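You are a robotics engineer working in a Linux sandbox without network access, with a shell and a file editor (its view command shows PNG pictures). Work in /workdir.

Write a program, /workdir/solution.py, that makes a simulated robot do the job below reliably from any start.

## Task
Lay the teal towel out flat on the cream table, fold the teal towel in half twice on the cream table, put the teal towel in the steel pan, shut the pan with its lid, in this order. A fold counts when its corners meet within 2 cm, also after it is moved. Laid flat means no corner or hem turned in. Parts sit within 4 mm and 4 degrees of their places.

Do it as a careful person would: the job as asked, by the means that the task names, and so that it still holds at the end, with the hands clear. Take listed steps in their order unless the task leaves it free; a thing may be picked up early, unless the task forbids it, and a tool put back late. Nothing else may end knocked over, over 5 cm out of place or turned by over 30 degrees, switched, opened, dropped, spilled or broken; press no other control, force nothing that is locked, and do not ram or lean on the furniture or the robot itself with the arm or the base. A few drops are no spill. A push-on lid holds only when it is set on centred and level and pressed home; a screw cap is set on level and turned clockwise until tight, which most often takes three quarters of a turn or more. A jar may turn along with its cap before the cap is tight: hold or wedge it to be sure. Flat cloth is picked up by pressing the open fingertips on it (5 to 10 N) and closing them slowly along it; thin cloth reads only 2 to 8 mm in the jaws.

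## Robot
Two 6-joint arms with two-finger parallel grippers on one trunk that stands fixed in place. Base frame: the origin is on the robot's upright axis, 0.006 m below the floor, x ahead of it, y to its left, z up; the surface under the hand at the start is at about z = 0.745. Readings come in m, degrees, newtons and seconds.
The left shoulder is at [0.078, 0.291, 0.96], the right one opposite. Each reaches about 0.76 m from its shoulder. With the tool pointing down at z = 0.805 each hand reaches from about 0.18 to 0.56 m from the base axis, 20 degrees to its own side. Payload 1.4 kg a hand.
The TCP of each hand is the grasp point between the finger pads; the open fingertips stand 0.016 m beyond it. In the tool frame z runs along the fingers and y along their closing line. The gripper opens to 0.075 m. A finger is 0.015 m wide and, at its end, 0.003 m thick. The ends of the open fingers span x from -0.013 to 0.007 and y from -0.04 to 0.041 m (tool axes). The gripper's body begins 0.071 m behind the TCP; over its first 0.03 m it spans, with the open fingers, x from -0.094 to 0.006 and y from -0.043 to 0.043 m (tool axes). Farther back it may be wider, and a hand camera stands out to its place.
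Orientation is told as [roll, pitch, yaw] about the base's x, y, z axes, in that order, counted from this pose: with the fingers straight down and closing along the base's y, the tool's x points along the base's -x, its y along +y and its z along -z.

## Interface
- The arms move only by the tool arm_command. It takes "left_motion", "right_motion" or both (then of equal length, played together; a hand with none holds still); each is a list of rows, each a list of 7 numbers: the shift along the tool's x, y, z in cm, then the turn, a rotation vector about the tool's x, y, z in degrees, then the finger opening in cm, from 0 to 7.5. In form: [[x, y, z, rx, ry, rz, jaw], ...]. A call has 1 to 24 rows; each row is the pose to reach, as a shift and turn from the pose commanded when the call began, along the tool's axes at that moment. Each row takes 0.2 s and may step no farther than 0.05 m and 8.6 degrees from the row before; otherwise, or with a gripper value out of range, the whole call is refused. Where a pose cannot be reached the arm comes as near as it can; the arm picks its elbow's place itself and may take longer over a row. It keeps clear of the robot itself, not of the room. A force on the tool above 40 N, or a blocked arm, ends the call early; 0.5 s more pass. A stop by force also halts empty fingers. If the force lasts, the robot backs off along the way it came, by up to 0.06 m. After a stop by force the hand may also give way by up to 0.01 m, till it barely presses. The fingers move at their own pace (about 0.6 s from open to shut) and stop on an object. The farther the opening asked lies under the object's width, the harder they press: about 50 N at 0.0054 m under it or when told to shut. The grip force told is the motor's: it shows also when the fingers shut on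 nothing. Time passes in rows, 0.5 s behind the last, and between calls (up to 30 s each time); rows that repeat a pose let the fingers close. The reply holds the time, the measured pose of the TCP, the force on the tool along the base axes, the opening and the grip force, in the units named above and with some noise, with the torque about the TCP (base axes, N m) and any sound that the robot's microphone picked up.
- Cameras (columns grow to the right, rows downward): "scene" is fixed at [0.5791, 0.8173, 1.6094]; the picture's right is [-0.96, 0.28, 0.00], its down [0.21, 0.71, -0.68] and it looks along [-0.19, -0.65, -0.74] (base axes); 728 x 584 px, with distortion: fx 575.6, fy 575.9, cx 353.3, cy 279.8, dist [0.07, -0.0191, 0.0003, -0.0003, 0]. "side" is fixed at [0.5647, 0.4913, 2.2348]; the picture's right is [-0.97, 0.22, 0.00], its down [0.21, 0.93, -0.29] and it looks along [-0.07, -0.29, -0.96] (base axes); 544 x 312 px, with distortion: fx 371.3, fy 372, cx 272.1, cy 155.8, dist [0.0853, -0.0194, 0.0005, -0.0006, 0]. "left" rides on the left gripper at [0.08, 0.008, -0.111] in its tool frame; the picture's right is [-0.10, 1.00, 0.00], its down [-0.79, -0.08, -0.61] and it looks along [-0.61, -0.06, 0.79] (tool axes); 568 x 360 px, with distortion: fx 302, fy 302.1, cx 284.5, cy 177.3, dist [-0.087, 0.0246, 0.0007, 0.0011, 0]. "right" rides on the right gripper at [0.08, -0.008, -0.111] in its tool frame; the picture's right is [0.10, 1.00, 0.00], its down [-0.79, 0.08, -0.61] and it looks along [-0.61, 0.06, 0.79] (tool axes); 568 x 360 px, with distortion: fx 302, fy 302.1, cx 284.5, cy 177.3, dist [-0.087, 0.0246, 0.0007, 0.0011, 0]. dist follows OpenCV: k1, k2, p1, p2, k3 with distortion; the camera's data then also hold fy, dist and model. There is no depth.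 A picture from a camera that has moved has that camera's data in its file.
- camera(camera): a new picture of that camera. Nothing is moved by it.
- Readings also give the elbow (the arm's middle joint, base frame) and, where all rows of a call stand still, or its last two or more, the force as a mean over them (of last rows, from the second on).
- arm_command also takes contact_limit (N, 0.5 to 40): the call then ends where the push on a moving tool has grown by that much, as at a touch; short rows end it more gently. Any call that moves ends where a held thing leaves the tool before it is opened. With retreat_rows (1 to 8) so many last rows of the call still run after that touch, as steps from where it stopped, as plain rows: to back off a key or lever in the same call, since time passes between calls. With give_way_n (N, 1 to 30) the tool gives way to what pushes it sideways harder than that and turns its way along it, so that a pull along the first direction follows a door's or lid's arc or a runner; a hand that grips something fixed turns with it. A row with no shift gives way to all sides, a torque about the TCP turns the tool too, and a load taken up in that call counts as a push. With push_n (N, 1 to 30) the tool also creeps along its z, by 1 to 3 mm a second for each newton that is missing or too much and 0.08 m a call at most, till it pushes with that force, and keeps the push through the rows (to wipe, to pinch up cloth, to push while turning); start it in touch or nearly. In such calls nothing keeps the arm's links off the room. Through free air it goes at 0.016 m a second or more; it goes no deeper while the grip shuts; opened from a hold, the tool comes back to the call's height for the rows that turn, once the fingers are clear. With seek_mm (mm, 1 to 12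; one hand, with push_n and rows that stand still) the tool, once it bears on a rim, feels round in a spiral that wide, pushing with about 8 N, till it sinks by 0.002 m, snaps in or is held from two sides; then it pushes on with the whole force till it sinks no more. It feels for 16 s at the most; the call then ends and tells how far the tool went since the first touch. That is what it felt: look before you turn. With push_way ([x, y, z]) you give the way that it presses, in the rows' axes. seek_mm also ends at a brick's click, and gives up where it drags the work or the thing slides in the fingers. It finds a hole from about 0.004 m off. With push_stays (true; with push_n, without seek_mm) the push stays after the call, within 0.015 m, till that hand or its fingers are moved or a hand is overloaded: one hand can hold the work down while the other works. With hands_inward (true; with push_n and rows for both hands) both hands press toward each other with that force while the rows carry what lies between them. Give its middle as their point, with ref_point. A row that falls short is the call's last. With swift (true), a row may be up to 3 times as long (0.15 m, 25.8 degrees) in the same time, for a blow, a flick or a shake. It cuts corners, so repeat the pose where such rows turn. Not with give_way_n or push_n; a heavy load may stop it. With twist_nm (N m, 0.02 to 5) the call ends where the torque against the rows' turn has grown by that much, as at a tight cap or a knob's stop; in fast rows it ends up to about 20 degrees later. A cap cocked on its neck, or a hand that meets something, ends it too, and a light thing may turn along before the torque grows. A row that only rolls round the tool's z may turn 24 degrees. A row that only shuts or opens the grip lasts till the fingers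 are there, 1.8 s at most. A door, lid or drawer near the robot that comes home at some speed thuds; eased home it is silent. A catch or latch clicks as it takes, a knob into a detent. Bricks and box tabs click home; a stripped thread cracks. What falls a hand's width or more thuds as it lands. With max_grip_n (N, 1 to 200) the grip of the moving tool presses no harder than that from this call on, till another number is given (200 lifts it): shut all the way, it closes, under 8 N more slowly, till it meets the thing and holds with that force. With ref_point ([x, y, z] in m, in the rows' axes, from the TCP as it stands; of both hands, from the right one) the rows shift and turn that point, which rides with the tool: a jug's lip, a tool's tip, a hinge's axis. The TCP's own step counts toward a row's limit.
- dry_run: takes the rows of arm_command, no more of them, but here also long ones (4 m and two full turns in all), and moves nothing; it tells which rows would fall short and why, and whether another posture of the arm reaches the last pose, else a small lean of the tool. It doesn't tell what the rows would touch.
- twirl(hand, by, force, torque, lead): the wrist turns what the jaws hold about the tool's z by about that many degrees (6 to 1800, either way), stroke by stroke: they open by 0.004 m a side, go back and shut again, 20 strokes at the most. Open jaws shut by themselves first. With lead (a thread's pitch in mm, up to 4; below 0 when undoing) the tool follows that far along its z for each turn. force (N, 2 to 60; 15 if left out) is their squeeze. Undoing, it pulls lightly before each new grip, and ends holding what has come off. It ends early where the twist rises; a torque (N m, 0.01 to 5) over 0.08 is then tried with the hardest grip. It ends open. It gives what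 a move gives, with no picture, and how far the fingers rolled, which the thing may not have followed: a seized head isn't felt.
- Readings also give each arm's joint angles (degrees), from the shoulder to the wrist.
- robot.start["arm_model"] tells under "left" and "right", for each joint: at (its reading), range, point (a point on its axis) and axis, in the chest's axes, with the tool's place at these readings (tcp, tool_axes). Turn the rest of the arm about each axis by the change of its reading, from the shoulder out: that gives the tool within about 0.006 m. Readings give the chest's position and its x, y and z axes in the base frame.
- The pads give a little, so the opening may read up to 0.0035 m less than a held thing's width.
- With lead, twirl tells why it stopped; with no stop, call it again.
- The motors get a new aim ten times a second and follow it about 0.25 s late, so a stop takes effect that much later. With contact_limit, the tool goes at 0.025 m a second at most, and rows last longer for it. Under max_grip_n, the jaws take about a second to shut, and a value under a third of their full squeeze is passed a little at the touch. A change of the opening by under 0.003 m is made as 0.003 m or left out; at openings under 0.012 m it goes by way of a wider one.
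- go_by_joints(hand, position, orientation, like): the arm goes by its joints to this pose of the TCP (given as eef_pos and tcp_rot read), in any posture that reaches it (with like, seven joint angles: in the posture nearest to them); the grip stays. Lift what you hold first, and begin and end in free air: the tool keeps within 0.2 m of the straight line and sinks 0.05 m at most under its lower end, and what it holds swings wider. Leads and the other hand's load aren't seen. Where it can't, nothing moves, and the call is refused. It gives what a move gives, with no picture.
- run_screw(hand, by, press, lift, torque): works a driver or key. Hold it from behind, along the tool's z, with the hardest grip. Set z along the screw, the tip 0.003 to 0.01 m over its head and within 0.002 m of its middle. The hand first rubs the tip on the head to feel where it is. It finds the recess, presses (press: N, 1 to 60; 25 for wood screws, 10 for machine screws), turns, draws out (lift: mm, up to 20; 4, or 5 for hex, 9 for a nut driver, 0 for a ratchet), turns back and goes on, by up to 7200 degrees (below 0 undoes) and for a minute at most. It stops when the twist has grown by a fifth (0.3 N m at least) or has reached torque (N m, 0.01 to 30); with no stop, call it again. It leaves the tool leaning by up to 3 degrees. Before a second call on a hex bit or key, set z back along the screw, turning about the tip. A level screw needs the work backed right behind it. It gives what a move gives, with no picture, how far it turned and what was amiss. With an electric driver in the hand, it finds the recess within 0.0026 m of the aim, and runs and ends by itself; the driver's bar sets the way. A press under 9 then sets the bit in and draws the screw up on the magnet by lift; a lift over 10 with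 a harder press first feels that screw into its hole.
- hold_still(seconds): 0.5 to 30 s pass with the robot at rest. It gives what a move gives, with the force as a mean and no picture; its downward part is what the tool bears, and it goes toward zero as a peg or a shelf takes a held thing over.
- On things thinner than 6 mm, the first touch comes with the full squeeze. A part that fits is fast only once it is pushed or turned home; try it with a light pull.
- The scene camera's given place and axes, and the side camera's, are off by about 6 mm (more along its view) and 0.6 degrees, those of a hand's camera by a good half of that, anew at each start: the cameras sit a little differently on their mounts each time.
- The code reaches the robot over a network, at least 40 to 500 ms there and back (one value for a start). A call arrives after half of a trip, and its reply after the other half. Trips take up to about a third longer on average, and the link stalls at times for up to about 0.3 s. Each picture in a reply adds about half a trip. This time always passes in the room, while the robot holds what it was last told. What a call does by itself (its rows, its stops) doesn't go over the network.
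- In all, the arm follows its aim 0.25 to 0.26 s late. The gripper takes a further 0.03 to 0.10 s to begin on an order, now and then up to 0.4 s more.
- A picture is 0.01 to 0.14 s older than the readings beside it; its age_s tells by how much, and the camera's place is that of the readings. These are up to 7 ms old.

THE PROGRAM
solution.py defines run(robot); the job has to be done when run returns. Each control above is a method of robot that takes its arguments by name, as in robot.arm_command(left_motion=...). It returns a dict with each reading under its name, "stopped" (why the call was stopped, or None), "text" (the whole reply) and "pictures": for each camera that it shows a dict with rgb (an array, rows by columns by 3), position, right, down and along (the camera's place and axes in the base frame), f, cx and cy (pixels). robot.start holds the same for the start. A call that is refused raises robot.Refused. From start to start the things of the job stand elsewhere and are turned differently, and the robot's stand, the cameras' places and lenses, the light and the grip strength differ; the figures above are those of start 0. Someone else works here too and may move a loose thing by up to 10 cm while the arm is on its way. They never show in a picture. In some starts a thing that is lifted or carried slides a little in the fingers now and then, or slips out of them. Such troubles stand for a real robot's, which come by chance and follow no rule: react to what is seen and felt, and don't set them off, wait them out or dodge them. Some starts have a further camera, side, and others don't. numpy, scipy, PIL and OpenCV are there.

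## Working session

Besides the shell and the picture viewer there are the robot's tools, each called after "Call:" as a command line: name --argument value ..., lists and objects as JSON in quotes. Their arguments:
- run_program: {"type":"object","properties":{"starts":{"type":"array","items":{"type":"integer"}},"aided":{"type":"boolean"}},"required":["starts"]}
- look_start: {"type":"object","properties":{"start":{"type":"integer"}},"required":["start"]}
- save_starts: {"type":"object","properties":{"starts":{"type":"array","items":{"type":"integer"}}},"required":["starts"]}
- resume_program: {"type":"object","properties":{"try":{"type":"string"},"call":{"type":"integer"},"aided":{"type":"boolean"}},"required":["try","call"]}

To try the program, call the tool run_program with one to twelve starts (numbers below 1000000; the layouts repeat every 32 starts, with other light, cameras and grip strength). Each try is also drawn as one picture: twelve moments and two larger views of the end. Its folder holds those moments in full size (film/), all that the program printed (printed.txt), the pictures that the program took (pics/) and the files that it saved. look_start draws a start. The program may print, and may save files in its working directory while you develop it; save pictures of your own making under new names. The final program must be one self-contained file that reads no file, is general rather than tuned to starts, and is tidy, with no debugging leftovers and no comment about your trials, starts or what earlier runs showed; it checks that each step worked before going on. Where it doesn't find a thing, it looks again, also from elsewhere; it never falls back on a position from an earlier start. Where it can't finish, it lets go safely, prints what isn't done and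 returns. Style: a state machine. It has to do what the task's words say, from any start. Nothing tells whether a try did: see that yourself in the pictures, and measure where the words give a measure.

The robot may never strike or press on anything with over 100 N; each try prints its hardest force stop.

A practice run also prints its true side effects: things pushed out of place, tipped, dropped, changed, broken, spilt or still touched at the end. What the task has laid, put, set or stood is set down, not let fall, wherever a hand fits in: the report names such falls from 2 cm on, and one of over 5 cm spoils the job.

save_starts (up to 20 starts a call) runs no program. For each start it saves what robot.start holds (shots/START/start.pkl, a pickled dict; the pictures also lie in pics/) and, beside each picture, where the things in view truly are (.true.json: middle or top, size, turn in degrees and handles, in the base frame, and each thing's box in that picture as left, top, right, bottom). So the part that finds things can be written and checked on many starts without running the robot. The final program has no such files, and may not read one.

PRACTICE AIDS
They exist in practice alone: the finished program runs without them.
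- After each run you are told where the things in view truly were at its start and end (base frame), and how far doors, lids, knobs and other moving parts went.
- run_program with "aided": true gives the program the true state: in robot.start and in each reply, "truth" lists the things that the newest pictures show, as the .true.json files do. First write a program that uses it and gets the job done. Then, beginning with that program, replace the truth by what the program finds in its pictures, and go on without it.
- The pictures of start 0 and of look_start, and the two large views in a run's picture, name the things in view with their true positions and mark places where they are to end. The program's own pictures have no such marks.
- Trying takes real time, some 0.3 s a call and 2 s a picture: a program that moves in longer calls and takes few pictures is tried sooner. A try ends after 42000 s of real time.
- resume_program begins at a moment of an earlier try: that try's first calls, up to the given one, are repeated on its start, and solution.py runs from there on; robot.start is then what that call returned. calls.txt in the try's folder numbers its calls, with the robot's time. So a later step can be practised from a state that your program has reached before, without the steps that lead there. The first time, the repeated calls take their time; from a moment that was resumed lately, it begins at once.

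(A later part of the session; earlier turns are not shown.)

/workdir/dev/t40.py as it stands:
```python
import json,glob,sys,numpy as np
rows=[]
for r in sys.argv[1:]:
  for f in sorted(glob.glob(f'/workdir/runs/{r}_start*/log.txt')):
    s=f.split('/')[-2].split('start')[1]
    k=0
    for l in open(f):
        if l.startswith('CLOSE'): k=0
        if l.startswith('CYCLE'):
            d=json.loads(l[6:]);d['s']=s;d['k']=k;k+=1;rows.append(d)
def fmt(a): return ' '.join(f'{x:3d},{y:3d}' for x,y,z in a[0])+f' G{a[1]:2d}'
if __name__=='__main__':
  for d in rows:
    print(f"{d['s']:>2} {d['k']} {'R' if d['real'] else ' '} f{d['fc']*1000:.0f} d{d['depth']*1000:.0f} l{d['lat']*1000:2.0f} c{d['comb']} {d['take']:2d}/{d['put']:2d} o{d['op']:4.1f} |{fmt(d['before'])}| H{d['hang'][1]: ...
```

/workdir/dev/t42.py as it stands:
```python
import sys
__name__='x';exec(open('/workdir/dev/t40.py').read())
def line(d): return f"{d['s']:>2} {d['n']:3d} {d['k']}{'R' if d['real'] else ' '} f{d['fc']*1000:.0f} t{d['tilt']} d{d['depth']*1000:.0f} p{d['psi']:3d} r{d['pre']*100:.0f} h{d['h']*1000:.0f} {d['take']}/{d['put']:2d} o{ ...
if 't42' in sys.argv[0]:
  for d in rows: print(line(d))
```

```bash
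cd /workdir; python3 dev/t42.py 066
```

```text
 0 318 0  f26 t14 d26 p 12 r6 h40 0/15 o 8.8, 8.8 G19|-19, 11  -3,  1   3, -1  -2,  6 G25| w126 l208 a32 y-13
 0 338 1  f32 t28 d26 p 32 r6 h40 0/ 0 o 9.2, 8.4 G25|-18, 15  -4,  2   4, -2   2,  5 G28| w75 l228 a31 y12
 0 563 0  f32 t28 d46 p 12 r0 h40 0/ 0 o 8.4, 6.4 G12| 42,131  -4,  1   4, -1   4,  5 G138| w137 l210 a33 y2
 0 777 0  f20 t14 d36 p 22 r6 h40 0/15 o 8.8, 8.4 G18| -5, 13  -4,  3   4, -3   1, 11 G19| w116 l213 a31 y-10
 0 797 1  f26 t14 d46 p 22 r6 h40 0/ 0 o13.6,10.4 G19|  2, 12  -5,  2   5, -2   3, 12 G14| w89 l206 a31 y0
 1 262 0  f32 t28 d36 p 22 r0 h25 0/ 0 o 9.2, 8.7 G17|-11, 12  -1,  0   1,  0  -4, 14 G17| w95 l220 a32 y2
 1 490 0  f32 t14 d46 p 32 r6 h25 0/ 0 o15.2,12.0 G18|  5,  4   4,  0  -4,  0  -7, 14 G18| w109 l217 a31 y5
 1 510 1  f26 t14 d46 p 22 r6 h25 0/15 o13.3,12.6 G18| 15, 13   5,  0  -5,  0  -5, 14 G24| w142 l201 a32 y-2
 1 531 2R f26 t14 d36 p 12 r0 h40 0/ 5 o14.0,13.1 G24|  6,  0   3,  0  -3,  0  -4, 15 G18| w143 l191 a30 y3
 1 789 0  f32 t14 d26 p 32 r0 h25 0/ 0 o15.2,14.5 G21| 14, 10   6,  2  -6, -2 -19, 13 G33| w131 l219 a32 y25
 1 807 1  f26 t14 d46 p 12 r0 h25 5/ 5 o12.0, 9.4 G33| -1,204   6,  0  -6,  0 -18, 17 G204| w77 l215 a30 y7
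 1 1011 0  f20 t28 d46 p 32 r0 h40 0/ 0 o 7.6, 7.6 G22| 10,  4   1, -2  -1,  2 -11, 15 G23| w135 l203 a30 y0
 1 1032 1  f26 t14 d46 p 32 r6 h25 0/15 o13.1, 9.9 G23|  8, 14  -2, -4   2,  4 -10,  6 G21| w101 l211 a31 y7
 1 1055 2R f20 t28 d46 p 22 r0 h40 0/ 0 o 9.4, 7.6 G21|-46,136   1, -1  -1,  1 -12,  4 G145| w123 l199 a28 y7
17 496 0  f26 t28 d46 p 12 r0 h40 0/ 0 o 6.3, 5.0 G32| -8,  8  -7,  0   7,  0   0, 24 G25| w135 l192 a31 y3
17 517 1  f20 t28 d36 p 12 r6 h25 0/15 o 4.6, 4.5 G25| 10,123  -8,  0   8,  0   7, 24 G124| w136 l189 a31 y-7
17 823 0  f26 t28 d46 p 12 r6 h40 0/ 0 o 7.8, 6.1 G16|  1, 95  -1,  2   1, -2  -4,  9 G97| w135 l210 a31 y-1
18 255 0  f20 t14 d36 p 22 r6 h25 0/ 0 o12.6,12.2 G36|-17, -4   7,  0  -7,  0  21, 18 G45| w121 l207 a30 y13
18 434 0  f20 t28 d26 p 22 r6 h25 0/ 0 o 6.1, 6.1 G53|-22,-106  -8,-105   8,105  -6,-104 G213| w51 l250 a30 y15
18 766 0  f26 t28 d36 p 32 r0 h25 0/ 0 o 8.5, 8.4 G26| -5, 10   0,  1   0, -1  10, 19 G23| w118 l204 a30 y18
18 786 1  f26 t14 d36 p 22 r0 h25 0/15 o15.9,15.8 G23| -3,  6   5,  0  -5,  0   9, 22 G26| w117 l205 a31 y10
18 805 2  f26 t28 d36 p 22 r6 h40 0/ 0 o13.0,12.6 G26| -1, -1   6, -2  -6,  2   7, 26 G28| w119 l199 a31 y15
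18 824 3  f32 t14 d36 p 32 r0 h25 0/ 0 o13.3,12.4 G28|  0, -2   7, -2  -7,  2   7, 27 G30| w130 l184 a31 y21
18 844 4  f20 t28 d36 p 12 r6 h40 0/ 0 o 8.4, 8.1 G30|  0,  0   6, -4  -6,  4   9, 28 G32| w130 l191 a30 y8
18 862 5  f32 t28 d46 p 32 r0 h25 0/ 0 o12.0,11.7 G32| -1, -6   8, -6  -8,  6   7, 32 G38| w117 l197 a31 y19
 2 398 0  f26 t14 d46 p 32 r0 h40 0/ 0 o16.3,14.4 G18| 18, 14   5,  5  -5, -5 -15, 11 G33| w130 l193 a29 y14
 2 418 1  f20 t28 d46 p 12 r6 h40 0/15 o 8.0, 5.8 G33|-19, 86   5,  6  -5, -6 -16,  4 G93| w140 l198 a31 y-10
 2 758 0  f20 t28 d36 p 22 r6 h40 0/ 0 o 8.0, 7.4 G23| -2,  6   1,  0  -1,  0 -12, 19 G23| w133 l202 a31 y-4
 2 779 1  f26 t28 d46 p 12 r6 h25 0/ 0 o 9.0, 8.6 G23| -2,  7   1,  0  -1,  0 -10, 16 G20| w136 l210 a32 y-1
 2 802 2R f20 t14 d36 p 22 r0 h40 0/ 0 o12.2,11.2 G20| -7, -2   2, -2  -2,  2  -9, 22 G26| w135 l187 a27 y2
22 253 0  f20 t28 d26 p 32 r0 h25 0/15 o 8.3, 7.9 G14|  4, 17  -1,  5   1, -5  -1, 13 G22| w98 l215 a30 y5
22 544 0  f20 t28 d26 p 22 r6 h40 0/15 o 7.9, 7.3 G18| -1,  7  -1,  0   1,  0   6, 10 G12| w140 l180 a32 y1
22 564 1  f32 t28 d26 p 32 r6 h25 0/15 o10.2, 9.9 G12|  3, 10   0, -1   0,  1   4, 10 G12| w108 l218 a32 y8
22 584 2  f32 t14 d26 p 22 r6 h40 0/ 0 o13.2,11.6 G12|  4, 14  -1, -1   1,  1   9, 13 G17| w94 l222 a31 y9
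24 253 0  f32 t28 d36 p 32 r6 h40 0/15 o 9.0, 8.1 G14| -3,  7  -2, -1   2,  1   3, 19 G20| w128 l201 a31 y4
24 273 1  f26 t28 d46 p 32 r6 h25 0/15 o 9.6, 9.3 G20| -7,  5   0, -1   0,  1   2, 22 G23| w127 l200 a32 y5
24 294 2  f26 t14 d26 p 32 r6 h40 0/15 o12.5,11.9 G23| -4,  2   1, -3  -1,  3   0, 24 G26| w132 l201 a32 y8
24 313 3  f26 t28 d46 p 32 r0 h40 0/ 0 o17.4,16.8 G26| -9, -1   0, -4   0,  4   1, 27 G30| w133 l198 a32 y9
24 334 4R f20 t28 d46 p 12 r6 h25 0/ 0 o10.4, 9.9 G30|-14, -8   1, -5  -1,  5   6, 27 G40| w140 l198 a31 y1
24 661 0  f26 t14 d46 p 22 r0 h40 0/15 o13.3,12.5 G13|  4,  3   1, -1  -1,  1 -10, 11 G16| w121 l192 a29 y5
24 682 1  f20 t14 d46 p 12 r6 h40 0/15 o12.8,12.2 G16| 10,  2   2, -4  -2,  4 -10, 13 G23| w145 l205 a30 y1
24 704 2R f26 t28 d26 p 12 r0 h25 0/ 0 o 7.5, 6.1 G23| -3,192   3,  1  -3, -1  -6,  1 G192| w123 l210 a29 y5
26 328 0  f26 t28 d36 p 32 r6 h25 0/ 0 o 8.7, 8.6 G32|  7, -6  -2,  5   2, -5  -1, 14 G21| w106 l198 a30 y20
26 348 1  f20 t14 d46 p 22 r6 h25 0/15 o14.2,13.4 G21| 13,  0   2,  9  -2, -9   2, 17 G27| w70 l225 a30 y7
26 601 0  f26 t28 d36 p 32 r0 h40 0/ 0 o 7.5, 7.5 G30|-14,  1  -4, -1   4,  1   9, 13 G26| w120 l206 a30 y11
26 620 1  f26 t28 d46 p 22 r6 h40 0/15 o10.4, 9.7 G26|-10, -5  -2, -4   2,  4  12, 19 G33| w87 l214 a30 y9
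26 835 0  f20 t28 d26 p 12 r6 h25 0/ 0 o 7.7, 6.4 G24| -4,  6   5,  4  -5, -4 -18,  7 G23| w75 l221 a29 y3
 3 309 0  f26 t14 d36 p 32 r0 h25 0/ 0 o11.4,10.1 G15|-15, 19  -1,  5   1, -5   0, -2 G28| w97 l220 a31 y1
 3 534 0  f26 t28 d36 p 12 r6 h40 0/ 0 o 8.4, 7.4 G17| -1,  1   4,  1  -4, -1   1, 12 G14| w147 l199 a33 y0
 3 554 1  f32 t28 d26 p 32 r0 h25 0/ 0 o 8.6, 8.4 G14|  4,  2   5,  0  -5,  0  -2,  7 G11| w117 l215 a32 y5
 3 575 2R f32 t28 d36 p 22 r0 h40 0/ 0 o 7.2, 7.2 G11|-51,113   5, -3  -5,  3   0, 10 G128| w138 l169 a28 y5
 3 858 0  f26 t28 d36 p 12 r0 h40 0/ 0 o 8.6, 8.2 G18| -3,  2  -4,  0   4,  0  -2, 15 G17| w144 l197 a33 y5
 3 878 1  f26 t14 d26 p 32 r0 h40 0/ 0 o12.7,12.3 G17| -6,  6  -2,  0   2,  0   2, 17 G17| w141 l167 a30 y-2
 3 899 2R f26 t28 d46 p 12 r0 h40 0/ 0 o11.6, 9.1 G17|  8,173   0,  0   0,  0  -2, 16 G173| w93 l206 a27 y0
 7 363 0  f20 t28 d46 p 22 r6 h25 0/15 o 8.1, 7.8 G25| -4,  8   0, -1   0,  1  -3, 18 G19| w128 l174 a30 y10
 7 382 1  f20 t14 d46 p 12 r6 h25 0/15 o12.0,10.5 G19|  3, 10   5, -2  -5,  2  -5, 22 G25| w141 l190 a30 y0
 7 401 2  f26 t28 d26 p 32 r6 h25 0/ 0 o 9.5, 8.7 G25| -4,  0   2,  7  -2, -7  -5, 14 G21| w139 l199 a32 y17
 7 422 3  f32 t14 d46 p 22 r6 h25 0/15 o14.7,14.1 G21|  1, 14   7, -1  -7,  1  -3, 21 G24| w84 l224 a30 y8
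 7 861 0  f26 t14 d36 p 22 r0 h40 0/15 o17.6,16.4 G19| 12,  1   4, -1  -4,  1 -11, 20 G30| w94 l216 a29 y9
```

```bash
cd /workdir; wc -l src/*.py; cat src/80_job.py
```

```text
    24 src/00_head.py
   198 src/10_geometry.py
    94 src/20_camera.py
   208 src/30_rigid.py
    62 src/32_table.py
   111 src/35_outline.py
    90 src/40_calibration.py
   235 src/50_body.py
   190 src/60_world.py
   219 src/70_cloth.py
   257 src/75_lid.py
   488 src/80_job.py
  2176 total


# ---------------------------------------------------------------- the job

class State(Enum):
    CALIBRATE = auto()
    CLEAR_SITE = auto()
    INSPECT = auto()
    GRAB = auto()
    TAKE_TAIL = auto()
    HAND_OVER = auto()
    STRETCH = auto()
    TAKE_FLAP = auto()
    TAKE_HEM = auto()
    LAY_OUT = auto()
    SMOOTH = auto()
    FOLD_ONCE = auto()
    FOLD_AGAIN = auto()
    STOW = auto()
    CHECK_PAN = auto()
    FETCH_LID = auto()
    SHUT_PAN = auto()
    CHECK_LID = auto()
    FREE_LID = auto()
    RECOVER = auto()
    GIVE_UP = auto()
    DONE = auto()


class Job:
    """The state machine. Each state is the method of its name, which gives the next state."""

    MOST_VISITS = 40
    LEAST_HANG, DIAGONAL_HANG = 0.27, 0.445
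    FOLDING_GRIP, STOWING_GRIP = 0.048, 0.064  # how far from its open corner an end is gripped

    def __init__(self, robot):
        self.body = Body(robot)
        self.scene = Scene(self.body)
        self.hands = Hands(self.body, self.scene)
        self.lid = Lid(self.body, self.scene, self.hands)
        self.state = State.CALIBRATE
        self.visits = Counter()
        self.failures = []        # the states that have failed, in their order
        self.site = None          # where the towel is worked on
        self.shape = None         # the towel as it was last inspected
        self.folds = 0            # how many folds it should have
        self.holder = None        # the hand that has held it longer
        self.hang = 0.0           # how far it hung from that hand
        self.tails = 0            # how many lowest corners were taken since it was picked up
        self.hems = []            # the long sides by which it has been laid out: 1 the far one, -1 the near one
        self.corner = None        # where the corners of the lower layers lay at the second fold
        self.missed = []          # where the towel was last tried to be picked up
        self.smoothed = self.stowed = False

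    def run(self):
        while self.state is not State.DONE:
            self.visits[self.state] += 1
            if self.visits[self.state] > self.MOST_VISITS:
                self.state = State.GIVE_UP
            try:
                self.state = getattr(self, self.state.name.lower())()
            except StepFailed as failure:
                print(f"{self.state.name}: {failure}")
                self.failures.append(self.state)
                self.state = State.RECOVER

    # ---- helpers

    def both(self, *steps, aside=0.0):
        """Ways for both hands from steps of (x on the site, height, span between the hands), no farther than they reach."""
        def places(x, height, span):
            pair = {hand: self.site.to_base([x, aside + SIDE[hand] * span / 2, height]) for hand in HANDS}
            too_far = x > -0.1 and any(length(pair[hand] - SHOULDER[hand]) > 0.71 for hand in HANDS)
            return places(x - 0.01, height, span) if too_far else pair

        return {hand: np.array([places(*step)[hand] for step in steps]) for hand in HANDS}

    def pointing(self, degrees):
        """Yaws that make held corners point outward, by that angle from straight ahead."""
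        return {hand: self.site.yaw + SIDE[hand] * degrees * DEG + self.hands.corner_yaw[hand] for hand in HANDS}

    def outline(self, pictures, height, whole=False):
        return Outline(pictures, self.scene.table_z + height, self.site.p, 0.65, whole)

    def hanging_length(self, hand):
        """How far the towel hangs down from a hand, as the other hand sees it; the scene camera adds depth."""
        body, tip, other = self.body, self.body.tip(hand), OTHER[hand]
        body.travel({other: np.r_[bearing(tip - SHOULDER[other]), WATCHING]}, JAW_OPEN)
        body.wait(1.0)
        pictures, grid = [body.look(name) for name in ("scene", other)], plan_grid(tip, 0, 0.12, 0.008)
        depth = (grid - tip[:2]) @ unit((tip - pictures[1].camera.p)[:2])
        for drop in np.arange(0.52, 0.15, -0.005):
            afar, close = (sample(p.towel, p.project(at_height(grid, tip[2] - drop))) > 0 for p in pictures)
            if np.sum(close & (afar & (depth < 0.06) | (np.abs(depth + 0.03) < 0.01))) >= 4:
                dbg("hang", mm(drop), mm(tip - true_corners()[true_corners()[:, 2].argmin()]))
                return max(drop, self.LEAST_HANG)
        return self.LEAST_HANG

    # ---- states: getting ready

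    def calibrate(self):
        self.scene.calibrate()
        return State.CLEAR_SITE

    def clear_site(self):
        """Choose where to work, and move the lid aside if it is in the way."""
        scene = self.scene
        picture = scene.overview((scene.places["lid"].p + scene.places["pan"].p) / 2)
        self.site = choose_site(scene.table, scene.places["pan"])
        move = self.lid.plan_parking(self.site, self.outline([picture], 0.025, whole=True))
        if move is None:
            return State.INSPECT
        self.lid.shift(move)
        return State.CLEAR_SITE

    def inspect(self):
        """See how the towel lies, and decide from that what comes next."""
        scene, site = self.scene, self.site
        pictures = [scene.overview(site.p)]
        if self.folds < 2:
            pictures += [scene.view(hand, site.to_base([-0.03, SIDE[hand] * 0.14, 0]), 0.4) for hand in HANDS]
        else:
            pictures += [scene.view("right", self.corner, 0.3)]
        self.shape = shape = Shape(scene.survey(pictures, CLOTH / 2 * 2 ** self.folds, site.p), site.yaw)
        dbg_shape(shape)
        self.folds = next((folds for folds in range(self.folds, 0, -1) if shape.is_neat(folds)), 0)
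        if self.folds:
            return State.FOLD_AGAIN if self.folds == 1 else State.STOW
        if length(choose_site(scene.table, scene.places["pan"]).p - site.p) > 0.025:
            return State.CLEAR_SITE
        if abs(shape.yaw - site.yaw) < 20 * DEG:
            if not self.smoothed and shape.outline.area > 0.112 and min(shape.widths) < 0.285:
                return State.SMOOTH
            if shape.is_neat(0):
                return State.FOLD_ONCE
        return State.TAKE_HEM if abs(shape.yaw - site.yaw) < 45 * DEG and shape.open_hem(self.hems) else State.GRAB

    # ---- states: spreading the towel

    def grab(self):
        """Pinch the heap where it sticks out and a hand gets at it easily; failing that, anywhere."""
        outline, hands = self.shape.outline, self.hands
        tips = [outline.tip(heading(angle)) for angle in np.arange(0, 360, 30) * DEG]
        inner = [(spot, None) for spot in outline.cells[::len(outline.cells) // 40 + 1] if outline.angle_at(spot, 0.025) > 6]

        def cost(option):
            hand, (spot, out) = option
            crowding = max(0.0, 0.06 - abs(outside(self.scene.places["pan"], OUTER_HALF, spot)))
            overhang = max(0.0, outside(self.scene.table, TABLE_HALF, spot) + 0.02)
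            return (0.1 * outline.angle_at(spot) + (out is None) + abs(length(spot - SHOULDER[hand][:2]) - 0.36)
                    + 5 * (crowding + overhang + max(0.0, 0.26 - spot[0]))
                    + 0.6 * sum(length(spot - tried) < 0.05 for tried in self.missed))

        for hand, (spot, out) in sorted(itertools.product(HANDS, tips + inner), key=cost):
            if hands.gets_at(hand, spot if out is None else spot - 0.04 * out):
                self.missed.append(spot)
                self.body.travel({OTHER[hand]: rest_posture(OTHER[hand], 10 * DEG)})
                if out is None:
                    hands.pinch_spot(hand, spot)
                else:
                    hands.pinch_tip(hand, spot, out)
                self.holder, self.tails, self.missed = hand, 0, []
                return State.TAKE_TAIL
        raise StepFailed("the towel is out of reach")

    def take_tail(self):
        """Let the towel hang, trail its lowest corner out on the table, and pinch that with the other hand."""
        body, hands, site, hand, other = self.body, self.hands, self.site, self.holder, OTHER[self.holder]
        side, shoulder = SIDE[hand], SHOULDER[hand][:2]
        homeward = np.clip(-side * site.p[1] - 0.03, 0, 0.12)
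        start, end = site.to_base([[-0.04, side * (y + homeward), 0] for y in (-0.17, 0.2)])[:, :2]
        start = shoulder + (start - shoulder) * min(1.0, 0.6 / length(start - shoulder))
        way, middle = unit(end - start), 0.65 * start + 0.35 * end
        hands.carry({hand: [body.tip(hand) + UP * 0.05] + [at_height(middle, site.p[2] + z) for z in (0.36, 0.57)]},
                    0.5, self.pointing(135))
        self.hang = self.hanging_length(hand)
        body.travel({other: rest_posture(other, 15 * DEG)})
        travel = np.linspace(0, length(end - start), 4)
        heights = np.sqrt(np.maximum((self.hang + np.array([0.04, -0.03, -0.035, -0.035])) ** 2 - travel ** 2, 0.12 ** 2))
        path = np.column_stack([start + travel[:, None] * way, site.p[2] + heights])
        hands.carry({hand: np.vstack([path, at_height(end, site.p[2] + min(heights[-1], 0.19))])}, 0.6)

        def tail():
            return self.outline([self.scene.view(other, start + 0.08 * way, 0.33)], CLOTH, whole=True).tip(-way)

        self.tails += 1
        if self.hang > self.DIAGONAL_HANG or self.tails > 1:
            tip, out = tail()
            if length(tip - end) > 0.27:
                hands.pinch_lone_tip(other, tip, out)
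                return State.STRETCH
        hands.carry({hand: [at_height(end + 0.02 * way, site.p[2] + 0.035)]})
        hands.let_go({hand: UP * 0.12})
        body.travel({hand: rest_posture(hand, 15 * DEG)}, JAW_OPEN)
        hands.pinch_lone_tip(other, *tail())
        self.holder = other
        return State.TAKE_TAIL

    def hand_over(self):
        """Go on with the corner just taken, and give up the older grip."""
        old, new = self.holder, OTHER[self.holder]
        side = SIDE[old]
        self.hands.carry({new: self.site.to_base([[-0.04, -side * 0.05, 0.36]]),
                          old: self.site.to_base([[-0.04, side * 0.15, 0.36 - 0.4 * self.hang]])}, yaws=self.pointing(135))
        self.hands.let_go({old: self.site.axes @ [0, side * 0.09, 0.03]})
        self.body.travel({old: rest_posture(old, 10 * DEG)}, JAW_OPEN)
        self.holder = new
        return State.TAKE_TAIL

    def stretch(self):
        """Pull the towel taut between the hands: the span tells whether they hold opposite corners."""
        self.hands.carry(self.both((-0.06, 0.28, 0.3), (-0.11, 0.3, 0.36)), yaws=self.pointing(110))
        span = self.hands.tighten(0.55)
        dbg("span", span)
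        if span > 0.465:
            return State.TAKE_FLAP
        return State.HAND_OVER if self.tails < 5 else State.RECOVER

    def take_flap(self):
        """Lay the towel down along its diagonal, and move one hand to the corner of the half that lies on top."""
        body, site = self.body, self.site
        span = length(body.tip("left") - body.tip("right"))
        self.hands.carry(self.both((-0.13, 0.25, span), (-0.03, 0.18, span), (0.14, 0.04, span)))
        pictures = [body.look(name) for name in HANDS + ("scene",)]
        outline, ends = self.outline(pictures, CLOTH), {hand: body.tip(hand)[:2] for hand in HANDS}
        along = unit(ends["left"] - ends["right"])
        outs = {hand: unit(leftward(along) + SIDE[hand] * 0.25 * along) for hand in HANDS}
        tips = {hand: sum(ends.values()) / 2 + 0.185 * leftward(along) + SIDE[hand] * 0.097 * along for hand in HANDS}
        for hand in HANDS:
            with suppress(StepFailed):
                corner = outline.corner(outs[hand], tips[hand], 0.08)
                if np.all(length(outline.cut_off - corner) > 0.012):
                    tips[hand] = corner

        def contrast(hand):
            way = unit(ends[OTHER[hand]] - SIDE[hand] * 0.03 * along - tips[hand])
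            return sum(hem_contrast(p, site.p[2] + 1.5 * CLOTH, tips[hand] + 0.14 * way, tips[hand] + 0.24 * way) for p in pictures)

        hand = max(HANDS, key=contrast)
        dbg("contrast", np.array([contrast(h) for h in HANDS], float))
        self.hands.let_go({hand: site.axes @ [0, SIDE[hand] * 0.03, 0.1]})
        self.hands.pinch_tip(hand, tips[hand], outs[hand])
        self.hems = [-1]
        return State.LAY_OUT

    def take_hem(self):
        """Pinch both corners of a long side that lies open."""
        hem = self.shape.open_hem(self.hems)
        self.hems.append(hem)
        for hand in HANDS:
            out = unit(hem * self.shape.across + SIDE[hand] * self.shape.along)
            self.hands.pinch_tip(hand, self.shape.corners[hem, SIDE[hand]], out)
        return State.LAY_OUT

    def lay_out(self):
        """Let the towel hang from a long side, draw it out over the table, and smooth the held corners."""
        hands, hem = self.hands, self.hems[-1]
        hands.carry(self.both((0, 0.2, 0.31), (0.03 - 0.14 * hem, 0.34, 0.33)), 0.6, self.pointing(90 - 45 * hem))
        span = hands.tighten(0.47)
        dbg("span", span)
        if not 0.33 < span < 0.43:
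            raise StepFailed("the hands don't hold a long side")
        steps = ((-0.21, 0.3), (-0.2, 0.26), (-0.12, 0.23), (-0.02, 0.185), (0.075, 0.1), (0.15, 0.02))
        hands.carry(self.both(*[(0.035 + x * hem, height, span) for x, height in steps]), 0.5)
        hands.put_down({hand: (self.site.axes @ [hem * 0.03, SIDE[hand] * 0.025, 0])[:2] for hand in HANDS})
        self.smoothed = False
        return State.INSPECT

    def smooth(self):
        """Draw the corners of one long side outward, which takes the last ridges out."""
        shape = self.shape
        side = 1 if self.site.from_base(at_height(shape.centre, 0))[0] < 0.01 else -1
        self.hands.smooth({hand: shape.corners[side, SIDE[hand]] - 0.022 * (side * shape.across + SIDE[hand] * shape.along) for hand in HANDS},
                          {hand: 0.035 * side * shape.across + 0.012 * SIDE[hand] * shape.along for hand in HANDS})
        self.smoothed = True
        return State.INSPECT

    # ---- states: folding

    def fold_once(self):
        """Lift the towel by the middles of its short sides, so that it hangs doubled, and draw it down on the table."""
        body, hands, corners = self.body, self.hands, self.shape.corners
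        for hand in HANDS:
            hands.pinch_middle(hand, corners[-1, SIDE[hand]], corners[1, SIDE[hand]])
        span = length(body.tip("left") - body.tip("right"))
        room = {name: outside(place, OUTER_HALF, border(self.site.p, self.site.yaw, TOWEL_HALF)).min()
                for name, place in self.scene.places.items()}
        aside = -max(0.0, min(0.065 - room["lid"], room["pan"] - 0.012))
        hands.carry(self.both((0.02, 0.12, span), (0.07, 0.2, span), aside=aside), 0.5,
                    {hand: self.site.yaw - SIDE[hand] * np.pi / 2 for hand in HANDS})
        span = hands.tighten(0.46)
        # While the hems land, the fingers point ahead; else the upper layer, on the inside of the bend, comes out longer.
        steps = np.array([(0.13, 0.17, 80), (0.12, 0.14, 80), (0.05, 0.115, 80), (-0.02, 0.085, 55), (-0.1, 0.04, 15), (-0.15, 0.012, 0)])
        hands.carry(self.both(*[(x, height, span) for x, height, _ in steps], aside=aside), 0.4,
                    tipping=np.outer(steps[:, 2] * DEG, -self.site.axes[:, 1]))
        hands.let_go({hand: self.site.axes @ [0, SIDE[hand] * 0.01, 0.1] for hand in HANDS})
        self.folds = 1
        return State.INSPECT

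    def plan_second_fold(self, out):
        """The left hand's grip, and how far it has to drag the towel for both hands to work at its right end."""
        z, inward = self.scene.table_z, leftward(out)
        left_end, right_end = (self.shape.corners[1, j] + inward * self.FOLDING_GRIP for j in (1, -1))
        for lean in np.array([0, 5, -5, 10, 15, 20, 25, 30]) * DEG:
            grip, next_grip = (EndGrip(hand, lean, self.FOLDING_GRIP) for hand in HANDS)
            drags = [drag for drag in np.arange(0, 0.36, 0.01)
                     if self.hands.fits("left", tip_pose(at_height(right_end + out * drag, z + 0.02), grip.axes(bearing(out), -20)), 0.045)
                     and all(self.hands.fits("right", pose, JAW_OPEN) for pose in next_grip.closing(right_end + out * drag, -out, z))]
            if len(drags) > 2 and all(self.hands.fits("left", pose, JAW_OPEN) for pose in grip.closing(left_end, out, z)):
                return grip, np.mean(drags)
        raise StepFailed("the towel lies out of reach for the second fold")

    def fold_again(self):
        """Lay the left end of the doubled towel on its right end."""
        body, hands, corners = self.body, self.hands, self.shape.corners
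        out = unit(corners[1, 1] - corners[1, -1])
        inward, angle = leftward(out), bearing(out)
        grip, drag = self.plan_second_fold(out)

        def right_corner(near):
            return self.outline([body.look("right")], 1.5 * CLOTH).corner(-out - inward, near, 0.1)

        self.scene.view("right", corners[1, -1] + 0.03 * out, 0.3)
        corner, edge = hands.take_end(grip, corners[1, 1], out, 2)
        before = right_corner(corners[1, -1])
        start = body.tip("left")[:2]
        taut = (start + out * 0.04, 0.02, angle, grip.TILT)
        hands.carry_end(grip, [(start, 0.025, angle, grip.TILT), taut], 0.5)
        depth = (edge + right_corner(before) - before - body.tip("left")[:2]) @ out
        top = (corners[1, -1] + inward * grip.from_corner + out * (drag + 0.3), 0.21, angle, 0)
        hands.carry_end(grip, [taut, (0.7 * taut[0] + 0.3 * top[0], 0.11, angle, 15), top], 0.5)
        target = corners[1, -1] + out * drag
        target = self.outline([self.scene.view("right", target, 0.3)], 1.5 * CLOTH).corner(-out - inward, target, 0.12)
        dbg("fold2", round(grip.lean / DEG), drag, "depth", mm(depth), "aside", mm((start - corner) @ inward), "open", body.opening("left"))
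        body.travel({"right": rest_posture("right", 10 * DEG)})
        goal = target + inward * ((start - corner) @ inward) + out * (np.clip(depth, 0.01, 0.04) - 0.012)
        hands.carry_end(grip, [top] + [(goal + out * way, height, angle, tilt) for way, height, tilt in
                                       ((0.128, 0.14, -8), (0.048, 0.07, -16), (0.013, 0.035, -20), (0, 0.02, -20))], 0.4)
        body.move({"left": [(body.aimed_pose("left").shifted(at_height(-0.02 * out, 0)), 0.045), (None, 0.045)]}, 0.25)
        hands.carry_end(grip, [(goal - out * way, height, angle, tilt) for way, height, tilt in
                               ((0.02, 0.02, -20), (0.05, 0.024, -8), (0.05, 0.11, 0))], 0.3)
        self.folds, self.corner = 2, target
        return State.INSPECT

    # ---- states: the pan

    def plan_stowing(self, out, pan):
        """The right hand's grip as it is made and as it is in the pan, and the last step of its way there."""
        hands, z = self.hands, self.scene.table_z
        edge = self.shape.corners[1, -1] - leftward(out) * self.STOWING_GRIP
        grips = [EndGrip("right", lean * DEG, self.STOWING_GRIP) for lean in sorted(range(-20, 36, 5), key=abs)]
        takes = [grip for grip in grips if all(hands.fits("right", pose, JAW_OPEN) for pose in grip.closing(edge, out, z))]
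        square = bearing(pan.p - SHOULDER["right"]) - np.pi / 2
        options = itertools.product(grips, (20, 15, 25, 10, 30, 0), (0.016, 0.026, 0.036), (0.07, 0.056),
                                    [square + wrap(pan.yaw + quarter - square) for quarter in (-np.pi / 2, np.pi / 2)])
        for grip, tilt, height, way, angle in sorted(options, key=lambda o: (
                abs(o[0].lean / DEG) + 0.7 * abs(o[1] - 20) + 1000 * o[2] - 200 * o[3] + abs(o[4] - square))):
            spot = pan.p[:2] + way * heading(angle) + (TOWEL_HALF[0] / 2 - grip.from_corner) * leftward(heading(angle))
            if takes and hands.fits("right", tip_pose(at_height(spot, z + height), grip.axes(angle, tilt)), 0.04):
                return takes[0], grip, (spot, height, angle, tilt)
        raise StepFailed("the hand finds no way from the towel into the pan")

    def stow(self):
        """Carry the folded towel by its open end, and lay it down along the pan."""
        body, hands, out = self.body, self.hands, -self.shape.along
        body.travel({"left": rest_posture("left", 30 * DEG)})
        pan = self.scene.find("pan")
        take, grip, (spot, height, angle, tilt) = self.plan_stowing(out, pan)
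        dbg("stow", take.lean / DEG, grip.lean / DEG, spot, height, angle / DEG, tilt)
        hands.take_end(take, self.shape.corners[1, -1], out, 4)
        dbg_end("up", bearing(out))
        start, first, way = body.tip("right")[:2], bearing(out), heading(angle)
        middle = spot - way * ((spot - pan.p[:2]) @ way)
        over = (middle - 0.05 * way, 0.28, angle, 0)
        hands.carry_end(take, [(start, 0.025, first, grip.TILT), (start - 0.01 * out, 0.12, first, 22),
                               (start, 0.27, first, 12), over], 0.5)
        if self.scene.has_moved("pan"):
            raise StepFailed("the pan has been moved")
        dbg_end("hang", angle)
        hands.carry_end(grip, [over, (middle - 0.125 * way, 0.2, angle, 0), (middle - 0.065 * way, 0.15, angle, 0),
                               (spot - 0.055 * way, 0.08, angle, tilt / 2), (spot, height, angle, tilt)], 0.5)
        pose = body.aimed_pose("right")
        body.move({"right": [(pose.shifted(at_height(along * way, up)), 0.04) for along, up in
                             ((-0.008, 0.007), (-0.008, 0.007), (0.012, 0.01), (0.04, 0.06))]}, 0.25)
        hands.carry({"right": [body.tip("right") + UP * 0.08]})
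        dbg_end("laid", angle)
        return State.CHECK_PAN

    def check_pan(self):
        """All of the towel has to lie inside the pan, still folded."""
        pan = self.scene.find("pan")
        picture = self.scene.view("right", pan.p, 0.4)
        for wall in SOLIDS["pan"]:
            picture.hide_hull(pan.to_base(box_corners(wall + [[-0.003], [0.003]])))
        picture.towel &= ~picture.hidden
        outline = self.outline([picture], 3 * CLOTH)
        shape = Shape(outline, pan.yaw)
        dbg_shape(shape)
        self.stowed = outside(pan, OUTER_HALF, outline.cells).max() < 0 and 0.024 < outline.area < 0.038
        if self.stowed:
            return State.FETCH_LID
        self.folds = 0
        return State.INSPECT

    def fetch_lid(self):
        """Bring the lid to where one hand can take it to the pan with ease."""
        self.scene.find("lid")
        direct = self.lid.plan_to_pan()
        if direct and (direct.cost < 0.8 or direct.hand == self.scene.nearer_hand(direct.goal.p)):
            return State.SHUT_PAN
        self.lid.shift(self.lid.plan_relay())
        return State.FETCH_LID

    def shut_pan(self):
        self.body.travel({"left": rest_posture("left", 30 * DEG)})
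        self.scene.find("pan")
        move = self.lid.plan_to_pan()
        if move is None:
            return State.FETCH_LID
        self.lid.shut(move)
        return State.CHECK_LID

    def check_lid(self):
        """The lid was felt to sink home; see that it has stayed there, and take the hands clear."""
        knob = self.lid.knob_over_pan()
        dbg_final()
        if knob is not None and length((knob - self.scene.places["pan"].p)[:2]) > 0.025:
            return State.FREE_LID
        for hand in HANDS:
            self.body.draw_in(hand)
        return State.DONE

    def free_lid(self):
        """If the lid has come to lie on the pan without being seated, take it back to the table."""
        knob = None if self.lid.lies_on_table() else self.lid.knob_over_pan()
        if knob is not None:
            pan = self.scene.places["pan"].p
            self.lid.take_off(knob, pan + 0.39 * unit(at_height([0.4, 0.1] - pan[:2], 0)))
        return State.FETCH_LID

    # ---- states: when something went wrong

    def recover(self):
        """Put down what is held, draw the arms in, and go on from what has been done so far."""
        self.free_hands()
        if self.scene.table is None:
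            return State.CALIBRATE
        if self.stowed:
            return State.FREE_LID
        if len(self.failures) > 2 and len(set(self.failures[-3:])) == 1:
            self.folds = 0
        return State.CLEAR_SITE if self.folds == 0 else State.INSPECT

    def give_up(self):
        self.free_hands()
        steps = ("lay the towel out flat and fold it", "fold it again", "put it in the pan", "shut the pan")
        print("Not done: " + "; ".join(steps[self.folds + self.stowed:]))
        return State.DONE

    def free_hands(self):
        """First the empty hands, so that they are out of the way of the others."""
        body = self.body
        holding = [hand for hand in HANDS if body.holds(hand)]
        self.withdraw([hand for hand in HANDS if hand not in holding])
        with suppress(StepFailed):
            if holding and body.opening(holding[0]) > Lid.KNOB_WIDTHS[0]:
                self.lid.put_back(holding[0])
            elif holding:
                self.put_back(holding)
        self.withdraw(holding)

    def withdraw(self, hands):
        for hand in hands:
            with suppress(StepFailed):
                self.hands.let_go({hand: UP * max(0.01, self.scene.table_z + 0.16 - self.body.tip(hand)[2])})
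        for hand in hands:
            self.body.draw_in(hand)

    def put_back(self, holding):
        """Lay the towel down on the site."""
        ways = self.both(*(((0, 0.45, -0.2), (0, 0.03, 0.26)) if len(holding) == 1 else
                           ((-0.02, 0.3, 0.24), (0.02, 0.03, 0.24))))
        self.hands.carry({hand: np.vstack([self.body.tip(hand) + UP * 0.05, ways[hand]]) for hand in holding}, 0.5)


def run(robot):
    Job(robot).run()
```

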